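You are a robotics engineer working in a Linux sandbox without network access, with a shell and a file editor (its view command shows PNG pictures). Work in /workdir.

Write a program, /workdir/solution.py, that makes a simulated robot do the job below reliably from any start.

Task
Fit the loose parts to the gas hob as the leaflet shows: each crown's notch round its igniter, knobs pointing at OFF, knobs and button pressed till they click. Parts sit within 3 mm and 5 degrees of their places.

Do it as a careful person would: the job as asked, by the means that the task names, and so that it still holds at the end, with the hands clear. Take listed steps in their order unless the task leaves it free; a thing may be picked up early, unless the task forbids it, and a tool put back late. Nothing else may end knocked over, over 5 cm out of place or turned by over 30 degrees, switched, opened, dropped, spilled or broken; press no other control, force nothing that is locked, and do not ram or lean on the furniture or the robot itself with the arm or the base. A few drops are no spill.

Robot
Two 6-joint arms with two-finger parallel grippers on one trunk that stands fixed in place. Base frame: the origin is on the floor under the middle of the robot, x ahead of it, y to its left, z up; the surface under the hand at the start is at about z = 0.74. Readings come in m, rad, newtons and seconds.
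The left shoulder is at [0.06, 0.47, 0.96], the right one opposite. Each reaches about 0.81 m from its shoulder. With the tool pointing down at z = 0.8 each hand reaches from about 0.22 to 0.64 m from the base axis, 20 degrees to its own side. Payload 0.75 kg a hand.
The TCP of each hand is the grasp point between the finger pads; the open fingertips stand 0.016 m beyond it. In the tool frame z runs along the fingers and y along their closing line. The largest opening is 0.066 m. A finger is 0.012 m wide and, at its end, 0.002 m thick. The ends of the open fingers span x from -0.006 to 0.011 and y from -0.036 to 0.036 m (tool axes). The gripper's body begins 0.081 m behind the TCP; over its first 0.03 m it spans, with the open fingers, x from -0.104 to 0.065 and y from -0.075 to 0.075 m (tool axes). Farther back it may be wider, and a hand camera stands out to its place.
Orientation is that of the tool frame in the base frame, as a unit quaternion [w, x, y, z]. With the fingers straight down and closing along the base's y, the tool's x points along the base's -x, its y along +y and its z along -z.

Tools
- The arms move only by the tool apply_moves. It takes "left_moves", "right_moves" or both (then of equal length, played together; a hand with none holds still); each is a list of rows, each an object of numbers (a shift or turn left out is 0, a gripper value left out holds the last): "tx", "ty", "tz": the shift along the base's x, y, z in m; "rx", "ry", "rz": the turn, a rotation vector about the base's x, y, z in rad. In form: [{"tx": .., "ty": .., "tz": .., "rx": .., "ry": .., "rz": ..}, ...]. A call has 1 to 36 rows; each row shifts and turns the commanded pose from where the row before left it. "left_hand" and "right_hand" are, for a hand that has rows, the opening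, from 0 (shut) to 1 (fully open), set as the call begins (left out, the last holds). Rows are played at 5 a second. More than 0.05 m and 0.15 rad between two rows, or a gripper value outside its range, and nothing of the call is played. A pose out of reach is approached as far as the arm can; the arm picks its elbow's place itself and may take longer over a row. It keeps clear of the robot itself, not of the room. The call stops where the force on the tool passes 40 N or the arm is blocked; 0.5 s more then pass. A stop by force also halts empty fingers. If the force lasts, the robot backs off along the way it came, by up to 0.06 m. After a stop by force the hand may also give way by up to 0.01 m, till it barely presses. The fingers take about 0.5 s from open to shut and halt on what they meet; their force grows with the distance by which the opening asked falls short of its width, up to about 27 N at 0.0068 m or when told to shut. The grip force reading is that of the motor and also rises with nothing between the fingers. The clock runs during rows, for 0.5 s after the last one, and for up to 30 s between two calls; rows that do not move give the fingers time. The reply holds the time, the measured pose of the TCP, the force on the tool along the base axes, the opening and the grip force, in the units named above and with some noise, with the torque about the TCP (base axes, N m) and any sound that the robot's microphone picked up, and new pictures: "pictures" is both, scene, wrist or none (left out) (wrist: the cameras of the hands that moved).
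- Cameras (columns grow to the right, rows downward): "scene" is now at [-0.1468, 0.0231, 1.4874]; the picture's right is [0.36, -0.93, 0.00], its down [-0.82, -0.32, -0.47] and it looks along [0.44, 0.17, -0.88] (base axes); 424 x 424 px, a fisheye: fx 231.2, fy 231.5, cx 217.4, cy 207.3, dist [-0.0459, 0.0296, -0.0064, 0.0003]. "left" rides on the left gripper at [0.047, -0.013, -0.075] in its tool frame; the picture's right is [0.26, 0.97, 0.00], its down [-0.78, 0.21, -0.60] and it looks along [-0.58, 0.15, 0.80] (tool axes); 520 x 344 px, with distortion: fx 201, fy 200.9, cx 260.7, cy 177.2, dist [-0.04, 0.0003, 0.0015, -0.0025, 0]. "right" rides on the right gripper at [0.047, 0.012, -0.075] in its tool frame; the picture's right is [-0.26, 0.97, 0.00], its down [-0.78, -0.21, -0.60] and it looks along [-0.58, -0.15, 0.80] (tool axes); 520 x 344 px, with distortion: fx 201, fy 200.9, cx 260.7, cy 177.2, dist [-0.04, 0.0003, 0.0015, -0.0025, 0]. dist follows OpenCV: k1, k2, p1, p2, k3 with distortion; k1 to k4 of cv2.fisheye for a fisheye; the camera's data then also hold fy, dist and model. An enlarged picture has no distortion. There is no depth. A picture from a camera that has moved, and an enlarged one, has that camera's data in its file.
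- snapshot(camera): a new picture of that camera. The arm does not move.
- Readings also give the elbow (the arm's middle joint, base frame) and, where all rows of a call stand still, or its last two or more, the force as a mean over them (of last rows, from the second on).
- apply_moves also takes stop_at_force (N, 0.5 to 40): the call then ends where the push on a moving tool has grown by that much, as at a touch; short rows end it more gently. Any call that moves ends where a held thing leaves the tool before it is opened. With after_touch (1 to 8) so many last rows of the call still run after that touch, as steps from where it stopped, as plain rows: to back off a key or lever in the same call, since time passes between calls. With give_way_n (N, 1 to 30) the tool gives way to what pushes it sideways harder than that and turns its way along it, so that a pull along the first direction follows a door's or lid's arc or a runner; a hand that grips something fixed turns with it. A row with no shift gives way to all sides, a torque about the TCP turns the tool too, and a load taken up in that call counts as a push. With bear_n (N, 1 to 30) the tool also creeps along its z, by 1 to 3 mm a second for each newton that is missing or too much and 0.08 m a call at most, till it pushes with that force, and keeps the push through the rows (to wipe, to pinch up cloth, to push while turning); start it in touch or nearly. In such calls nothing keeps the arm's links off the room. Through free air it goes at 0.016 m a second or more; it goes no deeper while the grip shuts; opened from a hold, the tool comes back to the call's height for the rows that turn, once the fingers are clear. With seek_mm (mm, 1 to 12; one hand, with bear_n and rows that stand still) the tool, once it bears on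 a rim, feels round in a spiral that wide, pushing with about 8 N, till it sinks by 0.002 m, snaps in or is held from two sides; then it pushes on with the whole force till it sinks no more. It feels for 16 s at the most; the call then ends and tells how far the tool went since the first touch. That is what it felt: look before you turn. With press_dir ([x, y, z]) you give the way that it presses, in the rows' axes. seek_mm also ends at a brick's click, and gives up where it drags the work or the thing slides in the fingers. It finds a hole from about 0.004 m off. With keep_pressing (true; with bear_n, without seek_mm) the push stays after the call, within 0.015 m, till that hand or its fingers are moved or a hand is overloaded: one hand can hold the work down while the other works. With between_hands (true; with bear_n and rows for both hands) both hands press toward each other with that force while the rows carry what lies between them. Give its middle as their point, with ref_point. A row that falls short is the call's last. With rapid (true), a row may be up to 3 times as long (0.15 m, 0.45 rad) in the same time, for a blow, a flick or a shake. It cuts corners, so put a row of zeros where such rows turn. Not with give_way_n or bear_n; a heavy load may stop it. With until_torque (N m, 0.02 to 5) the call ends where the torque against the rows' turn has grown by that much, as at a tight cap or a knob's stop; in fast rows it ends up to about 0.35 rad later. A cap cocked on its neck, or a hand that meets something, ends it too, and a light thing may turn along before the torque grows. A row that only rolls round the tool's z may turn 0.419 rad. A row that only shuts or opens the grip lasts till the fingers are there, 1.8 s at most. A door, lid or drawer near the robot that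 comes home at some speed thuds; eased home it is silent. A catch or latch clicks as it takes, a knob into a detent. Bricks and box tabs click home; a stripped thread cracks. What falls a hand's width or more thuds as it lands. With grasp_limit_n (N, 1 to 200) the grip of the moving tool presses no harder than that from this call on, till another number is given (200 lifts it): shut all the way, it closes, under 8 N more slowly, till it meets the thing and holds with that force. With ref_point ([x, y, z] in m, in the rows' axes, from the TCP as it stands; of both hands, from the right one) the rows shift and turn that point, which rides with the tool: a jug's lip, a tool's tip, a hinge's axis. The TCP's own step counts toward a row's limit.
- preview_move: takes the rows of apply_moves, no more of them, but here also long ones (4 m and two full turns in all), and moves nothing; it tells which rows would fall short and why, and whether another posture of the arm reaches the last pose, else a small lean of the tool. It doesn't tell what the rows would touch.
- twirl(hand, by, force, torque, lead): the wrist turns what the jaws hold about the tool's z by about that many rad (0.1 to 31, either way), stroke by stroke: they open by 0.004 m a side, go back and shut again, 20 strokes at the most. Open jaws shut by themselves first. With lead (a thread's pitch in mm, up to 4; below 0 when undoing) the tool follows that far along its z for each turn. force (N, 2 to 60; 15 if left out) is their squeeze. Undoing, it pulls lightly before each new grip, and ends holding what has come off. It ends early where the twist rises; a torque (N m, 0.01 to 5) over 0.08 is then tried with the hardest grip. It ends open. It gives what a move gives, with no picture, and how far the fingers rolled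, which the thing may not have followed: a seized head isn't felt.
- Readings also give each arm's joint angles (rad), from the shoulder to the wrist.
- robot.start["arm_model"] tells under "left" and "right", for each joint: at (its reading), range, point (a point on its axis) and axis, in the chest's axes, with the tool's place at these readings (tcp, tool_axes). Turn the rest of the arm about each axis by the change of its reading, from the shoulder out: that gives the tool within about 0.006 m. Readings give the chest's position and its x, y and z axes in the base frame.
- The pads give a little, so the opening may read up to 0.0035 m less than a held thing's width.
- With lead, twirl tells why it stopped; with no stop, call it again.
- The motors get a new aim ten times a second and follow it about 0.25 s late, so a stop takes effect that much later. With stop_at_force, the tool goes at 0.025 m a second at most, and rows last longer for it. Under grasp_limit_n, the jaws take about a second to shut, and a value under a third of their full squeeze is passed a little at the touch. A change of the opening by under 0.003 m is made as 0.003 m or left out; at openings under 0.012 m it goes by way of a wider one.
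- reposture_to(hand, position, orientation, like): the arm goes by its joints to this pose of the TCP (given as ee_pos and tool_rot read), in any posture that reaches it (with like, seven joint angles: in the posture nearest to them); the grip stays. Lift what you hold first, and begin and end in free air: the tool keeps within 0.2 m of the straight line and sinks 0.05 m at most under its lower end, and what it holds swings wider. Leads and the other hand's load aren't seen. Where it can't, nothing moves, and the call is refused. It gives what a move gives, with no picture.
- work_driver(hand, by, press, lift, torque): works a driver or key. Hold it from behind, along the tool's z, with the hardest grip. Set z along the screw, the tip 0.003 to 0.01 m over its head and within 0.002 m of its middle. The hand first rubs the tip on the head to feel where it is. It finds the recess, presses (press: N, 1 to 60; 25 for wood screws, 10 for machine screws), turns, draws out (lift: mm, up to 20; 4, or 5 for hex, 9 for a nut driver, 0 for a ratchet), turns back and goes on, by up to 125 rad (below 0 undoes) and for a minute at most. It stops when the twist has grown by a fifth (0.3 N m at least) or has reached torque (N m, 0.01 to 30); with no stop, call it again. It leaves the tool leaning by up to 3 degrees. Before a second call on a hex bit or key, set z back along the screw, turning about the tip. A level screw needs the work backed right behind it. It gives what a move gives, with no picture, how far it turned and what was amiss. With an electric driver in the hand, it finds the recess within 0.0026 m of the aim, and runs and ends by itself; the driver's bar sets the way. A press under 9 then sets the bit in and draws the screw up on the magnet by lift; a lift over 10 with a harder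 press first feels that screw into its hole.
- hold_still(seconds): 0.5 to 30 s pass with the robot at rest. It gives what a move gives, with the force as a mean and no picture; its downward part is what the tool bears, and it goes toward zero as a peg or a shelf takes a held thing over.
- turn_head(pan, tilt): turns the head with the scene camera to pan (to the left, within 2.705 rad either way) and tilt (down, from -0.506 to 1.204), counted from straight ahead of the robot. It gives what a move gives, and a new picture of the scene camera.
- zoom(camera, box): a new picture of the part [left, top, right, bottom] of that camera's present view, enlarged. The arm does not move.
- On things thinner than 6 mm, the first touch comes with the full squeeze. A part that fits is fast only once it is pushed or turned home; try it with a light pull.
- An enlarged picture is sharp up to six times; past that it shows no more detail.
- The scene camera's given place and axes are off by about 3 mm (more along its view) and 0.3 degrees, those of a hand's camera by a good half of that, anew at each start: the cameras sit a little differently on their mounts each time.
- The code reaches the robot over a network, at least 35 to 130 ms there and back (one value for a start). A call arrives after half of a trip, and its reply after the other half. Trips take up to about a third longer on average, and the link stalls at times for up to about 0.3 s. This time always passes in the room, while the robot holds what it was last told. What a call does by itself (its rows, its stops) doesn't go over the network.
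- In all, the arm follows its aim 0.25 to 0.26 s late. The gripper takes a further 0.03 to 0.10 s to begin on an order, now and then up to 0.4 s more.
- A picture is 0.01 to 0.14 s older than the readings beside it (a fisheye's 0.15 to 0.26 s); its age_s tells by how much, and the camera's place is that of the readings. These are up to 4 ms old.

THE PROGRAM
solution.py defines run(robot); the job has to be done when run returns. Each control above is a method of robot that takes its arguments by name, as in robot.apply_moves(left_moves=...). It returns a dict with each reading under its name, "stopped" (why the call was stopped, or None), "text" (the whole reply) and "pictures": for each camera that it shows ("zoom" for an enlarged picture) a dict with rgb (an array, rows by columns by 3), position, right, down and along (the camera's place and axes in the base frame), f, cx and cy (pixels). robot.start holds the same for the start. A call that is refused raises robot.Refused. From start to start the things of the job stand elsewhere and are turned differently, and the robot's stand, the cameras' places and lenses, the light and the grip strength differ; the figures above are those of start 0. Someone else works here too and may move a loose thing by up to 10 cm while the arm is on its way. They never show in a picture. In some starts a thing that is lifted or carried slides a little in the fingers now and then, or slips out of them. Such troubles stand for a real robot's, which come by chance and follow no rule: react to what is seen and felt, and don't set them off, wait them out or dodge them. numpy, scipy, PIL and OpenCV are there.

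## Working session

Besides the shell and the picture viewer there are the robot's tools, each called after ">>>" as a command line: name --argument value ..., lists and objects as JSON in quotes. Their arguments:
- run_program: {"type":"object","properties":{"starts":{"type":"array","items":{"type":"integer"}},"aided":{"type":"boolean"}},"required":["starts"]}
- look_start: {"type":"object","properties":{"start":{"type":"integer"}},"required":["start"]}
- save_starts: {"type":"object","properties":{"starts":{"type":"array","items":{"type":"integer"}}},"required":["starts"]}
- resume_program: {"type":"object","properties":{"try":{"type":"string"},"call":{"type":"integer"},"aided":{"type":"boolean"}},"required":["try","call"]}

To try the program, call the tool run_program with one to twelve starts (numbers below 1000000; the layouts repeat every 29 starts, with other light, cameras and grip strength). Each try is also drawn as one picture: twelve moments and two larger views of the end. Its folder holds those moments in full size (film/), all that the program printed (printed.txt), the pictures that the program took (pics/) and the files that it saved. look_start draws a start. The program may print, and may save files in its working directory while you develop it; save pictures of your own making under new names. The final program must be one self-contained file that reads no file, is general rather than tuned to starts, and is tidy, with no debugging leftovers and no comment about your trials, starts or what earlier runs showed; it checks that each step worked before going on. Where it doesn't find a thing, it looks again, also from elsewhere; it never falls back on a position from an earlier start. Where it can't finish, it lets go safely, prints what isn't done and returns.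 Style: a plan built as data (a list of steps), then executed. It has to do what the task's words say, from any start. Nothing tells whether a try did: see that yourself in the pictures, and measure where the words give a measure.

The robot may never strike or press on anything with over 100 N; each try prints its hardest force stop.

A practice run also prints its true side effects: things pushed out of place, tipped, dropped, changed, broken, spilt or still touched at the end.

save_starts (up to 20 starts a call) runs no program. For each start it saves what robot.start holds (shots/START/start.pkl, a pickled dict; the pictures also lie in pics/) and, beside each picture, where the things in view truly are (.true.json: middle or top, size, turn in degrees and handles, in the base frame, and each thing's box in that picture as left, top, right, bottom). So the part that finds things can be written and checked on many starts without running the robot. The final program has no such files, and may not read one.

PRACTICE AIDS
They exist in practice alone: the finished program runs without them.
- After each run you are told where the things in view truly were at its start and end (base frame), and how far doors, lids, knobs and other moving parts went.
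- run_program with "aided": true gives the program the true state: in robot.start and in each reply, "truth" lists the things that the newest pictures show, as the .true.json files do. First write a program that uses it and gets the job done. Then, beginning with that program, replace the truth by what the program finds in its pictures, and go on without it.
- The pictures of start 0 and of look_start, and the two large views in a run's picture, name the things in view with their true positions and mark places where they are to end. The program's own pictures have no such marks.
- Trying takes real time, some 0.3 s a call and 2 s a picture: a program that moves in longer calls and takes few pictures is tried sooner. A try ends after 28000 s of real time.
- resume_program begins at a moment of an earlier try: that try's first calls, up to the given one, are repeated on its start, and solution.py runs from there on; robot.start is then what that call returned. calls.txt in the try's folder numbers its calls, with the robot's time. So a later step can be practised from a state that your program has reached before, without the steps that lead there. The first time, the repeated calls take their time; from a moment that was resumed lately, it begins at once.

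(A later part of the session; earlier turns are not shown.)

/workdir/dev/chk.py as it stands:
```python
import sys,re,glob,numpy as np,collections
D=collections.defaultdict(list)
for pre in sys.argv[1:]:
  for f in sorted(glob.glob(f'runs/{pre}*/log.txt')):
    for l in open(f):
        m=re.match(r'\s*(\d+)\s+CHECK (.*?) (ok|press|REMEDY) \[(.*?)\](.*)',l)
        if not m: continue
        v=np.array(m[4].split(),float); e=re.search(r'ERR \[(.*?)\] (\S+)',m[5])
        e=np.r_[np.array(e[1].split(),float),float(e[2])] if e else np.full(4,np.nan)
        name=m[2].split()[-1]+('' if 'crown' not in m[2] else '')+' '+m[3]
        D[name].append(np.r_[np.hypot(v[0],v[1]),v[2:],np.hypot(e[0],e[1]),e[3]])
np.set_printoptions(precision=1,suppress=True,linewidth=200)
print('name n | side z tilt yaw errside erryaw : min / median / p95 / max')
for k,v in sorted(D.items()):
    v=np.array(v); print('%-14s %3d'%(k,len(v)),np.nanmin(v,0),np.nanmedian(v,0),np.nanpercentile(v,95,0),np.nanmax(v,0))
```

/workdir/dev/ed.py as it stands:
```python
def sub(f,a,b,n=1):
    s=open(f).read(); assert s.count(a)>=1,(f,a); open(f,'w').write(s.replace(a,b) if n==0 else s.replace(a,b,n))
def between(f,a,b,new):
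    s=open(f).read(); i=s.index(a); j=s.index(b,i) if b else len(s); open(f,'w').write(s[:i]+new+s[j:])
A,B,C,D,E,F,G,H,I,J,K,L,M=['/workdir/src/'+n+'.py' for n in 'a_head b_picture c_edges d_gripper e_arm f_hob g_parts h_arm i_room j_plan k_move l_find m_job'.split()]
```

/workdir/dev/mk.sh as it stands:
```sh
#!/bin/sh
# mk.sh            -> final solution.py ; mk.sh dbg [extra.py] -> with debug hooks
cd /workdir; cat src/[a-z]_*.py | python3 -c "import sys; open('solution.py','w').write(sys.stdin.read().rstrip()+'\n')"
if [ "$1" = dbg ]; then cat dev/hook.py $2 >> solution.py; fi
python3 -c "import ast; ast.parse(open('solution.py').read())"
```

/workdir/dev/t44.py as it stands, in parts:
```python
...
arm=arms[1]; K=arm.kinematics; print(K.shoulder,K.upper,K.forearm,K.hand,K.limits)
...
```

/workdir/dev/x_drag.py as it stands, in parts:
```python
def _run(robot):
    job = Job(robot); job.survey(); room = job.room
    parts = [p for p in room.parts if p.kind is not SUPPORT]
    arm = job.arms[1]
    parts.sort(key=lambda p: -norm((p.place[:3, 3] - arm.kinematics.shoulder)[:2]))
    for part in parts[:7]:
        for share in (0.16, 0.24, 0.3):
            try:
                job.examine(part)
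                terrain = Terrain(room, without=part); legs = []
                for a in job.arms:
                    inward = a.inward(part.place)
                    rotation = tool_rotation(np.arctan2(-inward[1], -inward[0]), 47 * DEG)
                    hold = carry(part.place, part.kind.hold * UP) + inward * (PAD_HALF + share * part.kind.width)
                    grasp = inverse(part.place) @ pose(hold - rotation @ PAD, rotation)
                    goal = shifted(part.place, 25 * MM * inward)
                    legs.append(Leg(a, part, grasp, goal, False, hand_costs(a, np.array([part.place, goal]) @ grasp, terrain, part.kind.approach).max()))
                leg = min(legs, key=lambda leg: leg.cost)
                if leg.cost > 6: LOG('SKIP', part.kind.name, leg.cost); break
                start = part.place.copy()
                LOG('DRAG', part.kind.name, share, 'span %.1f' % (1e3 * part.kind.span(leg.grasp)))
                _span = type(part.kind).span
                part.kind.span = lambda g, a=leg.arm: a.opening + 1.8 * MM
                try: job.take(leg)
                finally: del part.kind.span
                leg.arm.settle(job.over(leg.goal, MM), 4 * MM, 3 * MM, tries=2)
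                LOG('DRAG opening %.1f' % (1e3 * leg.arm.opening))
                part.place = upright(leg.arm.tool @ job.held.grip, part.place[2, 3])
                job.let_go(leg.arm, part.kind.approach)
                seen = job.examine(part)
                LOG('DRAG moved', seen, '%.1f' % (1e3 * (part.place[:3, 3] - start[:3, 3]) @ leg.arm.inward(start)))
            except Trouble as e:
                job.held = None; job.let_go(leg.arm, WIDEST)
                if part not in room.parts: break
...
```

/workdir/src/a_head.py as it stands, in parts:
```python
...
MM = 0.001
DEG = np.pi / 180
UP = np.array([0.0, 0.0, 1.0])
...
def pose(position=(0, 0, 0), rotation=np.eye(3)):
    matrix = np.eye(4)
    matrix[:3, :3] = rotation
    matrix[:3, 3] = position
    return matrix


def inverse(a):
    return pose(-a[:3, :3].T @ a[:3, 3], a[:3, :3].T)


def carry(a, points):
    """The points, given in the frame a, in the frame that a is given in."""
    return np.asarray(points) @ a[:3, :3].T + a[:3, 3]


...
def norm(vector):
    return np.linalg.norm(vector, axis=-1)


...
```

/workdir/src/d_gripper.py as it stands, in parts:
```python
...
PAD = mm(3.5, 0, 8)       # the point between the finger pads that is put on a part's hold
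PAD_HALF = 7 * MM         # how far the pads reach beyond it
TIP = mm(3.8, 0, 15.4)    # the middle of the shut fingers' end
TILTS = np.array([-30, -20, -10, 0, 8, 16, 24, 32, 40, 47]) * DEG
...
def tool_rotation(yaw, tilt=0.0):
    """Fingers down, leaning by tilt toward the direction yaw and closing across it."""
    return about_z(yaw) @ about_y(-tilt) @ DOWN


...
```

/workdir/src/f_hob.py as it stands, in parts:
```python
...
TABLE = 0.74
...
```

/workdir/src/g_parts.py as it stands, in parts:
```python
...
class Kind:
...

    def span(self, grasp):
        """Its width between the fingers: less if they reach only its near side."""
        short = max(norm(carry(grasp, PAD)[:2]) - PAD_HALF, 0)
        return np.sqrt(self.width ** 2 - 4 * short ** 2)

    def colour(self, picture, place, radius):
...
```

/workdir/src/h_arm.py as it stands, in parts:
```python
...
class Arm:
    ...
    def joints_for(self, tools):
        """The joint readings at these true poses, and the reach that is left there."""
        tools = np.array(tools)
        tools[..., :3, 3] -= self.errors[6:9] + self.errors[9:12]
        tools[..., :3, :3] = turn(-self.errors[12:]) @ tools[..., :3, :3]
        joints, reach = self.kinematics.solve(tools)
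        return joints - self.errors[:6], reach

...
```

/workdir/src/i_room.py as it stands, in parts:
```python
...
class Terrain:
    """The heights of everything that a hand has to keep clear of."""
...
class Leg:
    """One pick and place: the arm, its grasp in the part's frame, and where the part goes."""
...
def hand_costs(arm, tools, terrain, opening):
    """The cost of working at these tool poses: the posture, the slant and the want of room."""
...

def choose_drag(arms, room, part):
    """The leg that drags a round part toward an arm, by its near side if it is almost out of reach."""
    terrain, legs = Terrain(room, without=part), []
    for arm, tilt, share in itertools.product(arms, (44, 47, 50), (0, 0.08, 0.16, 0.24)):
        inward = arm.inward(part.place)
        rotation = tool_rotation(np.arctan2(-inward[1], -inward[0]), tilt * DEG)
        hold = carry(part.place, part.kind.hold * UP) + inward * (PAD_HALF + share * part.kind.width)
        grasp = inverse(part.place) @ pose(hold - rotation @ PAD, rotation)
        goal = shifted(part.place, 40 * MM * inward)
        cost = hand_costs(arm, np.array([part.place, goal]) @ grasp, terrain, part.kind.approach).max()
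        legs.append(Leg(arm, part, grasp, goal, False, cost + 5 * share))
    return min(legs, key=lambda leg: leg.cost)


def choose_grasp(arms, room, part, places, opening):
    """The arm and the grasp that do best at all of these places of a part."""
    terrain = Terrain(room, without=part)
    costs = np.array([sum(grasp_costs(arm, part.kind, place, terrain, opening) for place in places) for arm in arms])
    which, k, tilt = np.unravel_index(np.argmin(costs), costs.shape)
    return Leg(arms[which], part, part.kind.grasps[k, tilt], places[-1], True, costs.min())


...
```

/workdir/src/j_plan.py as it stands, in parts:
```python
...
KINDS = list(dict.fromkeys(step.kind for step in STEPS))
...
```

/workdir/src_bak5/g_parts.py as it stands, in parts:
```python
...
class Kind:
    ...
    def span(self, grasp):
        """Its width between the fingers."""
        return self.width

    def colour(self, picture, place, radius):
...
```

>>> run_program --starts '[0,3]' --aided true

```text
start 0: the program ran to its end; ended at 105 s after 49 calls; force stops 0; side effects: none; picture: runs/030_start0/film.png
truly, at the start (base frame, m): medium burner crown middle [0.565, -0.045, 0.751], turned -83.0 degrees; medium burner cap middle [0.379, -0.324, 0.746], turned -61.0 degrees; pan support middle [0.342, 0.635, 0.763], turned -93.0 degrees; medium burner crown middle [0.296, -0.009, 0.751], turned -101.0 degrees; medium burner cap middle [0.594, -0.14, 0.746], turned -74.0 degrees; pan support middle [0.513, 0.645, 0.763], turned -98.0 degrees; small burner crown middle [0.455, -0.009, 0.751], turned -142.0 degrees; small burner cap middle [0.358, -0.126, 0.746], turned -170.0 degrees; pan support middle [0.456, 0.842, 0.763], turned 156.0 degrees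; hob knob middle [0.274, -0.134, 0.752], turned -26.0 degrees; hob knob middle [0.331, -0.204, 0.752], turned 177.0 degrees; hob knob middle [0.524, -0.334, 0.752], turned 150.0 degrees; spark button cap middle [0.475, -0.154, 0.748], turned 39.0 degrees; gas hob middle [0.44, 0.3, 0.773], turned -90.0 degrees
truly, at the end (base frame, m): medium burner crown middle [0.565, -0.045, 0.751], turned -83.0 degrees; medium burner cap middle [0.379, -0.324, 0.746], turned -61.0 degrees; pan support middle [0.342, 0.635, 0.763], turned -93.0 degrees; medium burner crown middle [0.296, -0.009, 0.751], turned -101.0 degrees; medium burner cap middle [0.594, -0.14, 0.746], turned -74.0 degrees; pan support middle [0.513, 0.645, 0.763], turned -98.0 degrees; small burner crown middle [0.455, -0.009, 0.751], turned -142.0 degrees; small burner cap middle [0.358, -0.126, 0.746], turned -170.0 degrees; pan support middle [0.456, 0.842, 0.763], turned 156.0 degrees; hob knob middle [0.274, -0.134, 0.752], turned -26.0 degrees; hob knob middle [0.331, -0.204, 0.752], turned 177.0 degrees; hob knob middle [0.524, -0.334, 0.752], turned 150.0 degrees; gas hob middle [0.44, 0.3, 0.773], turned -90.0 degrees

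start 3: the program ran to its end; ended at 230 s after 87 calls; force stops 0; side effects: none; picture: runs/030_start3/film.png
truly, at the start (base frame, m): medium burner crown middle [0.592, 0.098, 0.751], turned 164.0 degrees; medium burner cap middle [0.404, -0.025, 0.746], turned -2.0 degrees; pan support middle [0.341, 0.758, 0.763], turned -91.0 degrees; medium burner crown middle [0.287, 0.088, 0.751], turned -146.0 degrees; medium burner cap middle [0.573, -0.08, 0.746], turned -176.0 degrees; pan support middle [0.627, 0.753, 0.763], turned -113.0 degrees; small burner crown middle [0.489, 0.066, 0.751], turned -95.0 degrees; small burner cap middle [0.324, -0.022, 0.746], turned -75.0 degrees; pan support middle [0.45, 0.979, 0.763], turned -172.0 degrees; hob knob middle [0.296, -0.131, 0.752], turned 44.0 degrees; hob knob middle [0.402, -0.131, 0.752], turned -125.0 degrees; hob knob middle [0.487, -0.017, 0.752], turned -145.0 degrees; spark button cap middle [0.52, -0.183, 0.748], turned 50.0 degrees; gas hob middle [0.44, 0.4, 0.773], turned -90.0 degrees; gas hob leaflet middle [0.765, 0.283, 0.873], turned -89.0 degrees
truly, at the end (base frame, m): medium burner crown middle [0.592, 0.098, 0.751], turned 164.0 degrees; medium burner cap middle [0.404, -0.025, 0.746], turned -2.0 degrees; pan support middle [0.341, 0.758, 0.763], turned -91.0 degrees; medium burner crown middle [0.287, 0.088, 0.751], turned -146.0 degrees; medium burner cap middle [0.573, -0.08, 0.746], turned -176.0 degrees; pan support middle [0.627, 0.753, 0.763], turned -113.0 degrees; small burner crown middle [0.489, 0.066, 0.751], turned -95.0 degrees; small burner cap middle [0.324, -0.022, 0.746], turned -75.0 degrees; pan support middle [0.45, 0.979, 0.763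], turned -172.0 degrees; hob knob middle [0.296, -0.131, 0.752], turned 44.0 degrees; hob knob middle [0.402, -0.131, 0.752], turned -125.0 degrees; hob knob middle [0.487, -0.017, 0.752], turned -145.0 degrees; spark button cap middle [0.52, -0.183, 0.748], turned 50.0 degrees; gas hob middle [0.44, 0.4, 0.773], turned -90.0 degrees
```

```bash
cd /workdir; grep -E "SKIP|DRAG|TROUBLE|CRASH|grip" runs/030_start*/log.txt | cut -c1-150
```

```text
runs/030_start0/log.txt:  35  SKIP medium crown inf
runs/030_start0/log.txt:  37  SKIP medium cap inf
runs/030_start0/log.txt:  39  SKIP small crown inf
runs/030_start0/log.txt:  41  SKIP spark button inf
runs/030_start0/log.txt:  43  SKIP medium crown inf
runs/030_start0/log.txt:  45  SKIP knob inf
runs/030_start0/log.txt:  47  SKIP small cap inf
runs/030_start3/log.txt:  70  SKIP medium crown inf
runs/030_start3/log.txt:  72  SKIP small crown inf
runs/030_start3/log.txt:  75  SKIP medium cap inf
runs/030_start3/log.txt:  77  SKIP knob inf
runs/030_start3/log.txt:  80  SKIP medium crown inf
runs/030_start3/log.txt:  82  SKIP medium cap inf
runs/030_start3/log.txt:  85  SKIP spark button inf
```

```bash
cd /workdir; cat > dev/t45.py <<'EOF'
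exec(open('/workdir/dev/t44.py').read().split('for kind in KINDS')[0])
d=np.array([np.cos(0.2),np.sin(0.2),0])
for h in (10.5,21.5):
  for tilt in (32,40,44,47,50,53):
    out=[]
    for r in (0.66,0.68,0.70,0.71,0.72,0.73,0.735,0.74):
        p=K.shoulder+r*d; p[2]=TABLE+h*MM; rot=tool_rotation(0.2,tilt*DEG); tool=pose(p-rot@PAD,rot)
        q,re=arm.joints_for(tool); out.append('%.3f: q1 %.2f q4 %.2f'%(r,q[1],q[4]*(1 if abs(q[3])<1 else -1)))
    print(h,tilt,' | '.join(out))
EOF
python dev/t45.py | tail -12
```

```text
10.5 32 0.660: q1 1.02 q4 0.54 | 0.680: q1 1.11 q4 0.63 | 0.700: q1 1.23 q4 0.76 | 0.710: q1 1.35 q4 0.88 | 0.720: q1 1.43 q4 0.96 | 0.730: q1 1.43 q4 0.96 | 0.735: q1 1.42 q4 0.96 | 0.740: q1 1.42 q4 0.96
10.5 40 0.660: q1 0.97 q4 0.28 | 0.680: q1 1.04 q4 0.35 | 0.700: q1 1.12 q4 0.45 | 0.710: q1 1.17 q4 0.50 | 0.720: q1 1.24 q4 0.57 | 0.730: q1 1.33 q4 0.67 | 0.735: q1 1.45 q4 0.79 | 0.740: q1 1.45 q4 0.80
10.5 44 0.660: q1 0.96 q4 0.15 | 0.680: q1 1.02 q4 0.23 | 0.700: q1 1.10 q4 0.31 | 0.710: q1 1.14 q4 0.36 | 0.720: q1 1.19 q4 0.42 | 0.730: q1 1.25 q4 0.48 | 0.735: q1 1.29 q4 0.53 | 0.740: q1 1.35 q4 0.58
10.5 47 0.660: q1 0.95 q4 0.06 | 0.680: q1 1.01 q4 0.13 | 0.700: q1 1.08 q4 0.21 | 0.710: q1 1.12 q4 0.26 | 0.720: q1 1.17 q4 0.31 | 0.730: q1 1.22 q4 0.37 | 0.735: q1 1.25 q4 0.40 | 0.740: q1 1.29 q4 0.44
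10.5 50 0.660: q1 0.95 q4 -0.03 | 0.680: q1 1.01 q4 0.04 | 0.700: q1 1.07 q4 0.12 | 0.710: q1 1.11 q4 0.16 | 0.720: q1 1.15 q4 0.21 | 0.730: q1 1.20 q4 0.26 | 0.735: q1 1.23 q4 0.29 | 0.740: q1 1.26 q4 0.33
10.5 53 0.660: q1 0.95 q4 -0.11 | 0.680: q1 1.01 q4 -0.05 | 0.700: q1 1.07 q4 0.03 | 0.710: q1 1.10 q4 0.07 | 0.720: q1 1.14 q4 0.12 | 0.730: q1 1.19 q4 0.17 | 0.735: q1 1.21 q4 0.19 | 0.740: q1 1.24 q4 0.22
21.5 32 0.660: q1 1.00 q4 0.55 | 0.680: q1 1.09 q4 0.65 | 0.700: q1 1.21 q4 0.77 | 0.710: q1 1.32 q4 0.89 | 0.720: q1 1.41 q4 0.98 | 0.730: q1 1.41 q4 0.98 | 0.735: q1 1.41 q4 0.98 | 0.740: q1 1.41 q4 0.98
21.5 40 0.660: q1 0.95 q4 0.29 | 0.680: q1 1.02 q4 0.37 | 0.700: q1 1.10 q4 0.46 | 0.710: q1 1.15 q4 0.52 | 0.720: q1 1.21 q4 0.58 | 0.730: q1 1.30 q4 0.68 | 0.735: q1 1.40 q4 0.78 | 0.740: q1 1.44 q4 0.81
21.5 44 0.660: q1 0.93 q4 0.17 | 0.680: q1 1.00 q4 0.24 | 0.700: q1 1.07 q4 0.33 | 0.710: q1 1.12 q4 0.37 | 0.720: q1 1.17 q4 0.43 | 0.730: q1 1.23 q4 0.50 | 0.735: q1 1.27 q4 0.54 | 0.740: q1 1.32 q4 0.59
21.5 47 0.660: q1 0.93 q4 0.08 | 0.680: q1 0.99 q4 0.15 | 0.700: q1 1.06 q4 0.23 | 0.710: q1 1.10 q4 0.27 | 0.720: q1 1.14 q4 0.32 | 0.730: q1 1.20 q4 0.38 | 0.735: q1 1.23 q4 0.41 | 0.740: q1 1.26 q4 0.45
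21.5 50 0.660: q1 0.92 q4 -0.01 | 0.680: q1 0.98 q4 0.06 | 0.700: q1 1.05 q4 0.14 | 0.710: q1 1.09 q4 0.18 | 0.720: q1 1.13 q4 0.22 | 0.730: q1 1.17 q4 0.28 | 0.735: q1 1.20 q4 0.31 | 0.740: q1 1.23 q4 0.34
21.5 53 0.660: q1 0.93 q4 -0.10 | 0.680: q1 0.98 q4 -0.03 | 0.700: q1 1.04 q4 0.04 | 0.710: q1 1.08 q4 0.08 | 0.720: q1 1.12 q4 0.13 | 0.730: q1 1.16 q4 0.18 | 0.735: q1 1.18 q4 0.20 | 0.740: q1 1.21 q4 0.23
```

```bash
cd /workdir; python - <<'EOF'
exec(open('dev/ed.py').read())
between(I,'def choose_drag(','def choose_grasp(','''def choose_drag(arms, room, part, shares=(0, 0.08, 0.16, 0.24)):
    """The leg that drags a round part toward an arm, by its near side if it is almost out of reach."""
    terrain, legs = Terrain(room, without=part), []
    for arm, tilt, share in itertools.product(arms, np.array([32, 40, 44, 47, 50]) * DEG, shares):
        inward = arm.inward(part.place)
        yaw = np.arctan2(-inward[1], -inward[0])
        hold = carry(part.place, part.kind.hold * UP) + inward * (PAD_HALF + share * part.kind.width)
        start, end = (pose(hold + way * inward, tool_rotation(yaw, slant)) @ pose(-PAD)
                      for way, slant in ((0, tilt), (40 * MM, tilt - 10 * DEG)))
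        cost = hand_costs(arm, np.array([start, end]), terrain, part.kind.approach).max() + 5 * share
        grasp = inverse(part.place) @ start
        legs.append(Leg(arm, part, grasp, end @ inverse(grasp), False, cost))
    return min(legs, key=lambda leg: leg.cost)


''')
s=open('dev/x_drag.py').read()
i=s.index("                terrain = Terrain"); j=s.index("                if leg.cost > 6")
s=s[:i]+"                leg = choose_drag(job.arms, room, part, [share])\n"+s[j:]
s=s.replace("leg.cost > 6","leg.cost > 7").replace("(0.16, 0.24, 0.3)","(0.24, 0.16, 0.3)")
open('dev/x_drag.py','w').write(s)
EOF
sh dev/mk.sh dbg dev/x_drag.py
```

```text
(no output)
```

>>> run_program --starts '[0,3]' --aided true

```text
start 0: the program ran to its end; ended at 383 s after 161 calls; force stops 0; side effects: none; picture: runs/031_start0/film.png
truly, at the start (base frame, m): medium burner crown middle [0.565, -0.045, 0.751], turned -83.0 degrees; medium burner cap middle [0.379, -0.324, 0.746], turned -61.0 degrees; pan support middle [0.342, 0.635, 0.763], turned -93.0 degrees; medium burner crown middle [0.296, -0.009, 0.751], turned -101.0 degrees; medium burner cap middle [0.594, -0.14, 0.746], turned -74.0 degrees; pan support middle [0.513, 0.645, 0.763], turned -98.0 degrees; small burner crown middle [0.455, -0.009, 0.751], turned -142.0 degrees; small burner cap middle [0.358, -0.126, 0.746], turned -170.0 degrees; pan support middle [0.456, 0.842, 0.763], turned 156.0 degrees; hob knob middle [0.274, -0.134, 0.752], turned -26.0 degrees; hob knob middle [0.331, -0.204, 0.752], turned 177.0 degrees; hob knob middle [0.524, -0.334, 0.752], turned 150.0 degrees; spark button cap middle [0.475, -0.154, 0.748], turned 39.0 degrees; gas hob middle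 [0.44, 0.3, 0.773], turned -90.0 degrees
truly, at the end (base frame, m): medium burner crown middle [0.584, -0.027, 0.751], turned -82.0 degrees; medium burner cap middle [0.379, -0.324, 0.746], turned -61.0 degrees; pan support middle [0.342, 0.635, 0.763], turned -93.0 degrees; medium burner crown middle [0.296, -0.009, 0.751], turned -101.0 degrees; medium burner cap middle [0.635, -0.196, 0.746], turned -74.0 degrees; pan support middle [0.513, 0.645, 0.763], turned -98.0 degrees; small burner crown middle [0.475, 0.005, 0.751], turned -2.0 degrees; small burner cap middle [0.359, -0.16, 0.746], turned 82.0 degrees; pan support middle [0.456, 0.842, 0.763], turned 156.0 degrees; hob knob middle [0.274, -0.134, 0.752], turned -26.0 degrees; hob knob middle [0.331, -0.204, 0.752], turned 177.0 degrees; hob knob middle [0.524, -0.334, 0.752], turned 150.0 degrees; gas hob middle [0.44, 0.3, 0.773], turned -90.0 degrees

start 3: the program ran to its end; ended at 317 s after 123 calls; force stops 0; side effects: none; picture: runs/031_start3/film.png
truly, at the start (base frame, m): medium burner crown middle [0.592, 0.098, 0.751], turned 164.0 degrees; medium burner cap middle [0.404, -0.025, 0.746], turned -2.0 degrees; pan support middle [0.341, 0.758, 0.763], turned -91.0 degrees; medium burner crown middle [0.287, 0.088, 0.751], turned -146.0 degrees; medium burner cap middle [0.573, -0.08, 0.746], turned -176.0 degrees; pan support middle [0.627, 0.753, 0.763], turned -113.0 degrees; small burner crown middle [0.489, 0.066, 0.751], turned -95.0 degrees; small burner cap middle [0.324, -0.022, 0.746], turned -75.0 degrees; pan support middle [0.45, 0.979, 0.763], turned -172.0 degrees; hob knob middle [0.296, -0.131, 0.752], turned 44.0 degrees; hob knob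 middle [0.402, -0.131, 0.752], turned -125.0 degrees; hob knob middle [0.487, -0.017, 0.752], turned -145.0 degrees; spark button cap middle [0.52, -0.183, 0.748], turned 50.0 degrees; gas hob middle [0.44, 0.4, 0.773], turned -90.0 degrees; gas hob leaflet middle [0.765, 0.283, 0.873], turned -89.0 degrees
truly, at the end (base frame, m): medium burner crown middle [0.592, 0.098, 0.751], turned 164.0 degrees; medium burner cap middle [0.404, -0.025, 0.746], turned -2.0 degrees; pan support middle [0.341, 0.758, 0.763], turned -91.0 degrees; medium burner crown middle [0.287, 0.088, 0.751], turned -146.0 degrees; medium burner cap middle [0.589, -0.07, 0.746], turned 169.0 degrees; pan support middle [0.627, 0.753, 0.763], turned -113.0 degrees; small burner crown middle [0.489, 0.066, 0.751], turned -95.0 degrees; small burner cap middle [0.324, -0.022, 0.746], turned -75.0 degrees; pan support middle [0.45, 0.979, 0.763], turned -172.0 degrees; hob knob middle [0.296, -0.131, 0.752], turned 44.0 degrees; hob knob middle [0.402, -0.131, 0.752], turned -125.0 degrees; hob knob middle [0.487, -0.017, 0.752], turned -145.0 degrees; spark button cap middle [0.52, -0.183, 0.748], turned 50.0 degrees; gas hob middle [0.44, 0.4, 0.773], turned -90.0 degrees
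```

```bash
cd /workdir; grep -E "SKIP|DRAG|TROUBLE|CRASH|grip 0|LEG" runs/031_start*/log.txt | sed -E 's/from .* relay//' | cut -c1-150
```

```text
runs/031_start0/log.txt:  35  DRAG medium crown 0.24 span 50.9
runs/031_start0/log.txt:  35  LEG right medium crown  cost 2.1 tilt 32 q [ 0.74  0.92  1.19 -0.1   0.45  0.02]
runs/031_start0/log.txt:  48  grip 0.0 -> 0.0 [-0.3 0.6 0.5 0.1 0.0 0.1]
runs/031_start0/log.txt:  50  DRAG opening 0.0
runs/031_start0/log.txt:  60  DRAG moved False 44.1
runs/031_start0/log.txt:  67  DRAG medium crown 0.16 span 55.0
runs/031_start0/log.txt:  67  LEG right medium crown  cost 1.8 tilt 32 q [ 0.74  0.8   1.44 -0.11  0.32  0.03]
runs/031_start0/log.txt:  69   TROUBLE the medium crown isn't where it was
runs/031_start0/log.txt:  74  DRAG medium cap 0.24 span 54.4
runs/031_start0/log.txt:  74  LEG right medium cap  cost 2.3 tilt 32 q [ 0.6   0.84  1.41 -0.11  0.31  0.03]
runs/031_start0/log.txt:  76   TROUBLE the medium cap isn't where it was
runs/031_start0/log.txt:  81  DRAG small crown 0.24 span 38.6
runs/031_start0/log.txt:  81  LEG right small crown  cost 2.3 tilt 32 q [ 0.91  0.78  1.49 -0.11  0.29  0.03]
runs/031_start0/log.txt:  96  grip 0.0 -> 0.0 [-0.5 -0.5 -1.3 -0.2 0.2 -0.1]
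runs/031_start0/log.txt:  97  DRAG opening 0.0
runs/031_start0/log.txt: 107  DRAG moved False 43.3
runs/031_start0/log.txt: 114  DRAG small crown 0.16 span 41.7
runs/031_start0/log.txt: 114  LEG left small crown  cost 1.9 tilt 32 q [0.91 0.84 1.36 0.11 0.42 0.02]
runs/031_start0/log.txt: 117   TROUBLE the small crown isn't where it was
runs/031_start0/log.txt: 123  SKIP spark button inf
runs/031_start0/log.txt: 125  SKIP medium crown inf
runs/031_start0/log.txt: 127  SKIP knob inf
runs/031_start0/log.txt: 129  DRAG small cap 0.24 span 42.1
runs/031_start0/log.txt: 129  LEG left small cap  cost 2.2 tilt 32 q [1.07 0.97 1.14 0.1  0.51 0.02]
runs/031_start0/log.txt: 141  grip 0.0 -> 0.0 [-7.1 -3.2 -0.1 0.3 0.5 -0.8]
runs/031_start0/log.txt: 143  DRAG opening 0.0
runs/031_start0/log.txt: 153  DRAG moved False 43.2
runs/031_start0/log.txt: 159  SKIP small cap 13.301017817652907
runs/031_start3/log.txt:  70  SKIP medium crown 47.369027421650344
runs/031_start3/log.txt:  72  SKIP small crown 15.362433926724032
runs/031_start3/log.txt:  75  DRAG medium cap 0.24 span 54.4
runs/031_start3/log.txt:  75  LEG right medium cap  cost 2.1 tilt 32 q [0.62 0.91 1.25 0.06 0.46 0.06]
runs/031_start3/log.txt:  87  grip 0.0 -> 0.0 [4.4 -4.8 -0.3 0.1 0.1 -0.3]
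runs/031_start3/log.txt:  89  DRAG opening 0.0
runs/031_start3/log.txt:  99  DRAG moved False 44.4
runs/031_start3/log.txt: 106  DRAG medium cap 0.16 span 58.7
runs/031_start3/log.txt: 106  LEG right medium cap  cost 1.8 tilt 32 q [0.63 0.8  1.49 0.06 0.34 0.05]
runs/031_start3/log.txt: 108   TROUBLE the medium cap isn't where it was
runs/031_start3/log.txt: 113  SKIP knob 17.716044813177103
runs/031_start3/log.txt: 116  SKIP medium crown 46.376692069153215
runs/031_start3/log.txt: 118  SKIP medium cap inf
runs/031_start3/log.txt: 121  SKIP spark button inf
```

```bash
cd /workdir; sed -i 's/(0.24, 0.16, 0.3)/(0.06, 0.12, 0.16)/' dev/x_drag.py; sed -i 's/^                leg.arm.settle(job.over(leg.goal, MM)/                if leg.arm.opening < 0.01: job.let_go(leg.arm, WIDEST); break\n&/' dev/x_drag.py; sh dev/mk.sh dbg dev/x_drag.py
```

```text
(no output)
```

>>> run_program --starts '[0,1,5]' --aided true

```text
start 0: the program ran to its end; ended at 429 s after 237 calls; force stops 0; side effects: none; picture: runs/032_start0/film.png
truly, at the start (base frame, m): medium burner crown middle [0.565, -0.045, 0.751], turned -83.0 degrees; medium burner cap middle [0.379, -0.324, 0.746], turned -61.0 degrees; pan support middle [0.342, 0.635, 0.763], turned -93.0 degrees; medium burner crown middle [0.296, -0.009, 0.751], turned -101.0 degrees; medium burner cap middle [0.594, -0.14, 0.746], turned -74.0 degrees; pan support middle [0.513, 0.645, 0.763], turned -98.0 degrees; small burner crown middle [0.455, -0.009, 0.751], turned -142.0 degrees; small burner cap middle [0.358, -0.126, 0.746], turned -170.0 degrees; pan support middle [0.456, 0.842, 0.763], turned 156.0 degrees; hob knob middle [0.274, -0.134, 0.752], turned -26.0 degrees; hob knob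 middle [0.331, -0.204, 0.752], turned 177.0 degrees; hob knob middle [0.524, -0.334, 0.752], turned 150.0 degrees; spark button cap middle [0.475, -0.154, 0.748], turned 39.0 degrees; gas hob middle [0.44, 0.3, 0.773], turned -90.0 degrees
truly, at the end (base frame, m): medium burner crown middle [0.504, -0.17, 0.752], turned 105.0 degrees; medium burner cap middle [0.379, -0.324, 0.746], turned -61.0 degrees; pan support middle [0.342, 0.635, 0.763], turned -93.0 degrees; medium burner crown middle [0.296, -0.009, 0.751], turned -101.0 degrees; medium burner cap middle [0.563, -0.161, 0.748], turned -70.0 degrees; pan support middle [0.513, 0.645, 0.763], turned -98.0 degrees; small burner crown middle [0.402, -0.007, 0.751], turned -147.0 degrees; small burner cap middle [0.318, -0.058, 0.747], turned -169.0 degrees; pan support middle [0.456, 0.842, 0.763], turned 156.0 degrees; hob knob middle [0.274, -0.134, 0.752], turned -26.0 degrees; hob knob middle [0.331, -0.204, 0.752], turned 177.0 degrees; hob knob middle [0.524, -0.334, 0.752], turned 150.0 degrees; spark button cap middle [0.461, -0.154, 0.748], turned 42.0 degrees; gas hob middle [0.44, 0.3, 0.773], turned -90.0 degrees

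start 1: the program ran to its end; ended at 279 s after 146 calls; force stops 0; side effects: none; picture: runs/032_start1/film.png
truly, at the start (base frame, m): medium burner crown middle [0.521, -0.085, 0.751], turned -103.0 degrees; medium burner cap middle [0.446, -0.358, 0.746], turned -8.0 degrees; pan support middle [0.33, 0.611, 0.763], turned -71.0 degrees; medium burner crown middle [0.303, -0.095, 0.751], turned -159.0 degrees; medium burner cap middle [0.57, -0.255, 0.746], turned -98.0 degrees; pan support middle [0.603, 0.611, 0.763], turned -128.0 degrees; small burner crown middle [0.41, -0.093, 0.751], turned -89.0 degrees; small burner cap middle [0.661, -0.302, 0.746], turned 70.0 degrees; pan support middle [0.423, 0.816, 0.763], turned 93.0 degrees; hob knob middle [0.293, -0.192, 0.752], turned -31.0 degrees; hob knob middle [0.404, -0.175, 0.752], turned 64.0 degrees; hob knob middle [0.485, -0.17, 0.752], turned 91.0 degrees; spark button cap middle [0.363, -0.227, 0.748], turned 14.0 degrees; gas hob middle [0.44, 0.25, 0.773], turned -90.0 degrees
truly, at the end (base frame, m): medium burner crown middle [0.486, -0.113, 0.751], turned -102.0 degrees; medium burner cap middle [0.446, -0.358, 0.746], turned -8.0 degrees; pan support middle [0.33, 0.611, 0.763], turned -71.0 degrees; medium burner crown middle [0.29, -0.061, 0.751], turned -159.0 degrees; medium burner cap middle [0.57, -0.255, 0.746], turned -98.0 degrees; pan support middle [0.603, 0.611, 0.763], turned -128.0 degrees; small burner crown middle [0.389, -0.056, 0.751], turned -88.0 degrees; small burner cap middle [0.62, -0.314, 0.746], turned 70.0 degrees; pan support middle [0.423, 0.816, 0.763], turned 93.0 degrees; hob knob middle [0.293, -0.192, 0.752], turned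 -31.0 degrees; hob knob middle [0.404, -0.175, 0.752], turned 64.0 degrees; hob knob middle [0.485, -0.17, 0.752], turned 91.0 degrees; spark button cap middle [0.363, -0.227, 0.748], turned 14.0 degrees; gas hob middle [0.44, 0.25, 0.773], turned -90.0 degrees

start 5: the program ran to its end; ended at 179 s after 86 calls; force stops 0; side effects: none; picture: runs/032_start5/film.png
truly, at the start (base frame, m): medium burner crown middle [0.592, 0.087, 0.751], turned -56.0 degrees; medium burner cap middle [0.419, -0.02, 0.746], turned -178.0 degrees; pan support middle [0.348, 0.756, 0.763], turned -88.0 degrees; medium burner crown middle [0.312, 0.091, 0.751], turned 48.0 degrees; medium burner cap middle [0.569, -0.124, 0.746], turned 92.0 degrees; pan support middle [0.542, 0.785, 0.763], turned -126.0 degrees; small burner crown middle [0.446, 0.065, 0.751], turned -74.0 degrees; small burner cap middle [0.479, -0.238, 0.746], turned 145.0 degrees; pan support middle [0.421, 1.001, 0.763], turned 119.0 degrees; hob knob middle [0.283, -0.131, 0.752], turned -130.0 degrees; hob knob middle [0.313, -0.201, 0.752], turned 104.0 degrees; hob knob middle [0.444, -0.16, 0.752], turned -81.0 degrees; spark button cap middle [0.313, -0.015, 0.748], turned 180.0 degrees; gas hob middle [0.44, 0.4, 0.773], turned -90.0 degrees
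truly, at the end (base frame, m): medium burner crown middle [0.592, 0.087, 0.751], turned -56.0 degrees; medium burner cap middle [0.419, -0.02, 0.746], turned -178.0 degrees; pan support middle [0.348, 0.756, 0.763], turned -88.0 degrees; medium burner crown middle [0.312, 0.091, 0.751], turned 48.0 degrees; medium burner cap middle [0.537, -0.145, 0.746], turned 92.0 degrees; pan support middle [0.542, 0.785, 0.763], turned -126.0 degrees; small burner crown middle [0.479, 0.107, 0.751], turned -28.0 degrees; small burner cap middle [0.479, -0.238, 0.746], turned 145.0 degrees; pan support middle [0.421, 1.001, 0.763], turned 119.0 degrees; hob knob middle [0.283, -0.131, 0.752], turned -130.0 degrees; hob knob middle [0.313, -0.201, 0.752], turned 104.0 degrees; hob knob middle [0.444, -0.16, 0.752], turned -81.0 degrees; spark button cap middle [0.313, -0.015, 0.748], turned 180.0 degrees; gas hob middle [0.44, 0.4, 0.773], turned -90.0 degrees
```

```bash
cd /workdir; grep -E "DRAG|TROUBLE|CRASH|grip 0|LEG" runs/032_start*/log.txt | sed -E 's/from .* relay//; s/runs.032_//; s/.log.txt//' | cut -c1-110
```

```text
start0:  35  DRAG medium crown 0.06 span 57.6
start0:  35  LEG right medium crown  cost 1.2 tilt 32 q [ 0.74  0.96  1.12 -0.1   0.48  0.02]
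start0:  48  grip 0.0 -> 55.2 [-0.0 0.0 -0.9 0.0 0.2 -0.2]
start0:  50  DRAG opening 55.2
start0:  55  DRAG moved True 41.3
start0:  57  DRAG medium crown 0.12 span 56.3
start0:  57  LEG right medium crown  cost 1.6 tilt 32 q [ 0.74  0.82  1.41 -0.1   0.34  0.02]
start0:  67  grip 0.0 -> 55.2 [1.3 1.6 1.6 0.5 -0.5 0.2]
start0:  68  DRAG opening 55.2
start0:  73  DRAG moved True 39.3
start0:  75  DRAG medium crown 0.16 span 55.0
start0:  75  LEG left medium crown  cost 2.6 tilt 44 q [0.87 1.07 0.98 0.12 0.36 0.01]
start0:  91  grip 0.0 -> 0.0 [-1.2 -0.8 -0.3 -0.0 0.1 -0.4]
start0:  97  DRAG medium cap 0.06 span 61.6
start0:  97  LEG right medium cap  cost 1.3 tilt 32 q [ 0.59  0.88  1.33 -0.1   0.36  0.02]
start0: 111  grip 0.0 -> 60.1 [1.2 1.9 -0.2 0.5 -0.5 -0.0]
start0: 113  DRAG opening 60.2
start0: 118  DRAG moved True 40.4
start0: 122  DRAG small crown 0.06 span 43.7
start0: 122  LEG right small crown  cost 1.3 tilt 32 q [ 0.9   0.8   1.44 -0.1   0.32  0.02]
start0: 137  grip 0.0 -> 41.7 [0.4 1.9 1.3 0.6 -0.2 0.1]
start0: 138  DRAG opening 41.6
start0: 143  DRAG moved True 42.0
start0: 145  DRAG small crown 0.12 span 42.7
start0: 145  LEG left small crown  cost 1.6 tilt 32 q [0.91 0.84 1.34 0.11 0.43 0.01]
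start0: 160  grip 0.0 -> 41.4 [0.3 0.0 0.1 0.2 -0.3 -0.2]
start0: 162  DRAG opening 41.4
start0: 167  DRAG moved True 41.7
start0: 181  DRAG small cap 0.06 span 47.7
start0: 181  LEG left small cap  cost 1.4 tilt 32 q [1.06 1.   1.06 0.1  0.56 0.02]
start0: 201  grip 0.0 -> 46.2 [4.8 2.3 -0.5 -0.0 -0.2 0.3]
start0: 203  DRAG opening 46.2
start0: 209  DRAG moved True 40.9
start0: 211  DRAG small cap 0.12 span 46.6
start0: 211  LEG left small cap  cost 1.6 tilt 32 q [1.07 0.86 1.35 0.11 0.41 0.01]
start0: 227  grip 0.0 -> 46.2 [-0.8 0.9 -1.0 0.3 0.3 -0.3]
start0: 228  DRAG opening 46.2
start0: 233  DRAG moved True 39.4
start1:  35  DRAG small cap 0.06 span 47.7
start1:  35  LEG right small cap  cost 1.2 tilt 32 q [ 0.27  0.89  1.3  -0.01  0.45 -0.01]
start1:  50  grip 0.0 -> 46.2 [1.0 -1.6 -0.3 0.1 -0.1 -0.5]
start1:  51  DRAG opening 46.2
start1:  56  DRAG moved True 43.1
start1:  60  DRAG medium crown 0.06 span 57.6
start1:  60  LEG right medium crown  cost 1.2 tilt 32 q [ 0.69  0.79  1.46 -0.01  0.39 -0.02]
start1:  72  grip 0.0 -> 54.9 [1.2 -0.5 0.7 -0.0 -0.1 -0.5]
start1:  74  DRAG opening 54.9
start1:  79  DRAG moved True 44.4
start1:  87  DRAG small crown 0.06 span 43.7
start1:  87  LEG left small crown  cost 1.4 tilt 32 q [ 1.01  0.98  1.07 -0.    0.53 -0.01]
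start1: 102  grip 0.0 -> 41.4 [0.6 -0.1 0.0 0.2 -0.4 -0.3]
start1: 104  DRAG opening 41.4
start1: 109  DRAG moved True 44.3
start1: 118  DRAG medium crown 0.06 span 57.6
start1: 118  LEG left medium crown  cost 1.3 tilt 32 q [ 1.16  0.82  1.4   0.01  0.37 -0.02]
start1: 135  grip 0.0 -> 55.2 [-0.1 0.6 -0.8 0.2 0.1 -0.1]
start1: 137  DRAG opening 55.2
start1: 142  DRAG moved True 39.7
start5:  36  DRAG small crown 0.06 span 43.7
start5:  36  LEG right small crown  cost 1.2 tilt 32 q [0.94 0.96 1.13 0.01 0.51 0.03]
start5:  47  grip 0.0 -> 0.0 [-0.0 0.4 -0.1 0.1 -0.1 0.0]
start5:  58  DRAG medium cap 0.06 span 61.6
start5:  58  LEG right medium cap  cost 1.3 tilt 32 q [0.59 0.85 1.4  0.01 0.35 0.02]
start5:  70  grip 0.0 -> 60.0 [0.1 -0.1 -0.1 -0.2 -0.2 0.0]
start5:  71  DRAG opening 60.0
start5:  76  DRAG moved True 37.3
```

```bash
cd /workdir; python - <<'EOF'
exec(open('dev/ed.py').read())
sub(G,'''        """Its width between the fingers: less if they reach only its near side."""
        short = max(norm(carry(grasp, PAD)[:2]) - PAD_HALF, 0)
        return np.sqrt(self.width ** 2 - 4 * short ** 2)
''','''        """Its width between the fingers."""
        return self.width
''')
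sub(G,'''
    def span(self, grasp):
        return self.width

''','''
''')
sub(D,'''PAD_HALF = 7 * MM         # how far the pads reach beyond it
''','')
between(I,'def choose_drag(','def choose_grasp(','''def choose_drag(arms, room, part):
    """The leg that drags a round part toward an arm, by its near side as far as the pads still hold it there."""
    terrain, legs = Terrain(room, without=part), []
    for arm, tilt, share in itertools.product(arms, np.array([40, 44, 47, 50]) * DEG, np.linspace(0, 1, 7)):
        inward = arm.inward(part.place)
        yaw = np.arctan2(-inward[1], -inward[0])
        hold = carry(part.place, part.kind.hold * UP) + inward * share * (7 * MM + 0.12 * part.kind.width)
        start, end = (pose(hold + way * inward, tool_rotation(yaw, slant)) @ pose(-PAD)
                      for way, slant in ((0, tilt), (40 * MM, tilt - 10 * DEG)))
        cost = hand_costs(arm, np.array([start, end]), terrain, part.kind.approach).max() + 3 * share
        grasp = inverse(part.place) @ start
        legs.append(Leg(arm, part, grasp, end @ inverse(grasp), False, cost))
    return min(legs, key=lambda leg: leg.cost)


''')
EOF
diff src/g_parts.py src_bak5/g_parts.py; sh dev/mk.sh dbg
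```

```text
(no output)
```

>>> run_program --starts '[58]' --aided true

```text
start 58: the program ran to its end; ended at 1359 s after 959 calls; force stops 1, the hardest at 43 N; side effects: none; picture: runs/033_start58/film.png
truly, at the start (base frame, m): medium burner crown middle [0.565, -0.045, 0.751], turned -83.0 degrees; medium burner cap middle [0.379, -0.324, 0.746], turned -61.0 degrees; pan support middle [0.342, 0.635, 0.763], turned -93.0 degrees; medium burner crown middle [0.296, -0.009, 0.751], turned -101.0 degrees; medium burner cap middle [0.594, -0.14, 0.746], turned -74.0 degrees; pan support middle [0.513, 0.645, 0.763], turned -98.0 degrees; small burner crown middle [0.455, -0.009, 0.751], turned -142.0 degrees; small burner cap middle [0.358, -0.126, 0.746], turned -170.0 degrees; pan support middle [0.456, 0.842, 0.763], turned 156.0 degrees; hob knob middle [0.274, -0.134, 0.752], turned -26.0 degrees; hob knob middle [0.331, -0.204, 0.752], turned 177.0 degrees; hob knob middle [0.524, -0.334, 0.752], turned 150.0 degrees; spark button cap middle [0.475, -0.154, 0.748], turned 39.0 degrees; gas hob middle [0.44, 0.3, 0.773], turned -90.0 degrees
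truly, at the end (base frame, m): medium burner crown middle [0.529, 0.164, 0.798], turned -89.0 degrees; medium burner cap middle [0.528, 0.445, 0.81], turned -49.0 degrees; pan support middle [0.353, 0.36, 0.809], turned -180.0 degrees; medium burner crown middle [0.527, 0.445, 0.798], turned -91.0 degrees; medium burner cap middle [0.529, 0.164, 0.81], turned 75.0 degrees; pan support middle [0.529, 0.164, 0.809], turned 180.0 degrees; small burner crown middle [0.351, 0.36, 0.798], turned -90.0 degrees; small burner cap middle [0.35, 0.36, 0.81], turned -110.0 degrees; pan support middle [0.528, 0.444, 0.809], turned 90.0 degrees; hob knob middle [0.302, 0.16, 0.801], turned -91.0 degrees; hob knob middle [0.302, 0.105, 0.801], turned -89.0 degrees; hob knob middle [0.302, 0.215, 0.801], turned -90.0 degrees; spark button cap middle [0.385, 0.105, 0.797], turned 68.0 degrees; gas hob middle [0.44, 0.3, 0.773], turned -90.0 degrees
```

```bash
cd /workdir; grep -E "TROUBLE|STOPPED|REMEDY|ACT (twist|uncover|put_aside)|INSERTED .* False|SEEK|CRASH|tilt (4[4-9]|50) q" runs/033_start58/log.txt | cut -c1-200; python dev/chk.py 033
```

```text
 103     STOPPED apply_moves stopped in row 3 (left hand): it sank and bears again, or is held from two sides; the commanded pose is now the measured one
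 103    SEEK [-3.7 1.6 -7.4 -0.3 0.3 -2.3] [-1.  0. -0.]
 111   CHECK front crown REMEDY [-0.0 -0.2 0.8 0.1 -2.3]  [-87.0 60.0 798.0] yaw 178 tilt 0 ERR [-1.0 0.2 2.4] -0.3
 114   CHECK front crown REMEDY [-0.2 0.5 0.4 0.2 -2.5]  [-87.0 60.0 798.0] yaw 178 tilt 0 ERR [-0.7 -0.5 2.0] -0.5
 114   ACT twist
 332    STOPPED apply_moves stopped in row 10 (left hand): the held thing left the tool; the commanded pose is now the measured one
 332    TROUBLE the part slipped out of the fingers
 333   TROUBLE the small cap isn't where it was
 542    STOPPED apply_moves stopped in row 6 (left hand): the held thing left the tool; the commanded pose is now the measured one
 542    TROUBLE the part slipped out of the fingers
 543   TROUBLE the pan support isn't where it was
 673     STOPPED apply_moves stopped in row 6 (left hand): the force on the tool passed its limit at 43 N (the readings are from after the stop); the commanded pose is now the measured one
 735     STOPPED apply_moves stopped in row 3 (left hand): it sank and bears again, or is held from two sides; the commanded pose is now the measured one
 735    SEEK [-0.8 1.2 -9.5 0.2 -0.2 0.4] [-0.  0.  2.]
name n | side z tilt yaw errside erryaw : min / median / p95 / max
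button ok        2 [ 0.1 -1.1  0.3  0.   0.1  0. ] [ 0.1 -1.   0.3  0.   0.1  0. ] [ 0.1 -0.9  0.3  0.   0.1  0. ] [ 0.1 -0.9  0.3  0.   0.1  0. ]
button press     1 [0.2 0.2 0.3 0.  0.1 0. ] [0.2 0.2 0.3 0.  0.1 0. ] [0.2 0.2 0.3 0.  0.1 0. ] [0.2 0.2 0.3 0.  0.1 0. ]
cap ok           6 [ 0.1 -1.3  0.2  0.   0.1  0. ] [ 1.3 -0.9  0.2  0.   0.5  0. ] [ 1.9 -0.5  0.3  0.   1.   0. ] [ 1.9 -0.4  0.3  0.   1.1  0. ]
crown REMEDY     2 [ 0.2  0.4  0.1 -2.5  0.9 -0.5] [ 0.4  0.6  0.2 -2.4  0.9 -0.4] [ 0.5  0.8  0.2 -2.3  1.  -0.3] [ 0.5  0.8  0.2 -2.3  1.  -0.3]
crown ok        12 [ 0.9 -1.   0.  -1.7  0.3 -0.7] [ 1.3 -0.1  0.1 -0.1  0.7 -0.2] [1.9 1.  0.3 0.9 1.2 0.3] [2.  1.1 0.3 1.2 1.2 0.3]
knob ok          6 [ 0.4 -1.1  0.2 -1.   0.3  0. ] [ 0.4 -1.1  0.2  0.3  0.4  0.1] [ 0.4 -0.9  0.2  1.1  0.4  0.3] [ 0.4 -0.8  0.2  1.1  0.4  0.3]
knob press       3 [ 0.4  0.2  0.1 -1.5  0.4  0.4] [0.5 0.4 0.2 0.4 0.5 0.5] [0.7 0.4 0.2 0.5 0.7 0.5] [0.7 0.4 0.2 0.5 0.7 0.5]
support ok       6 [ 0.3  0.2  0.  -0.2  0.9 -0.2] [0.9 0.8 0.1 0.  1.5 0. ] [1.7 1.9 0.2 0.4 1.6 0.4] [1.8 2.2 0.2 0.5 1.6 0.5]
```

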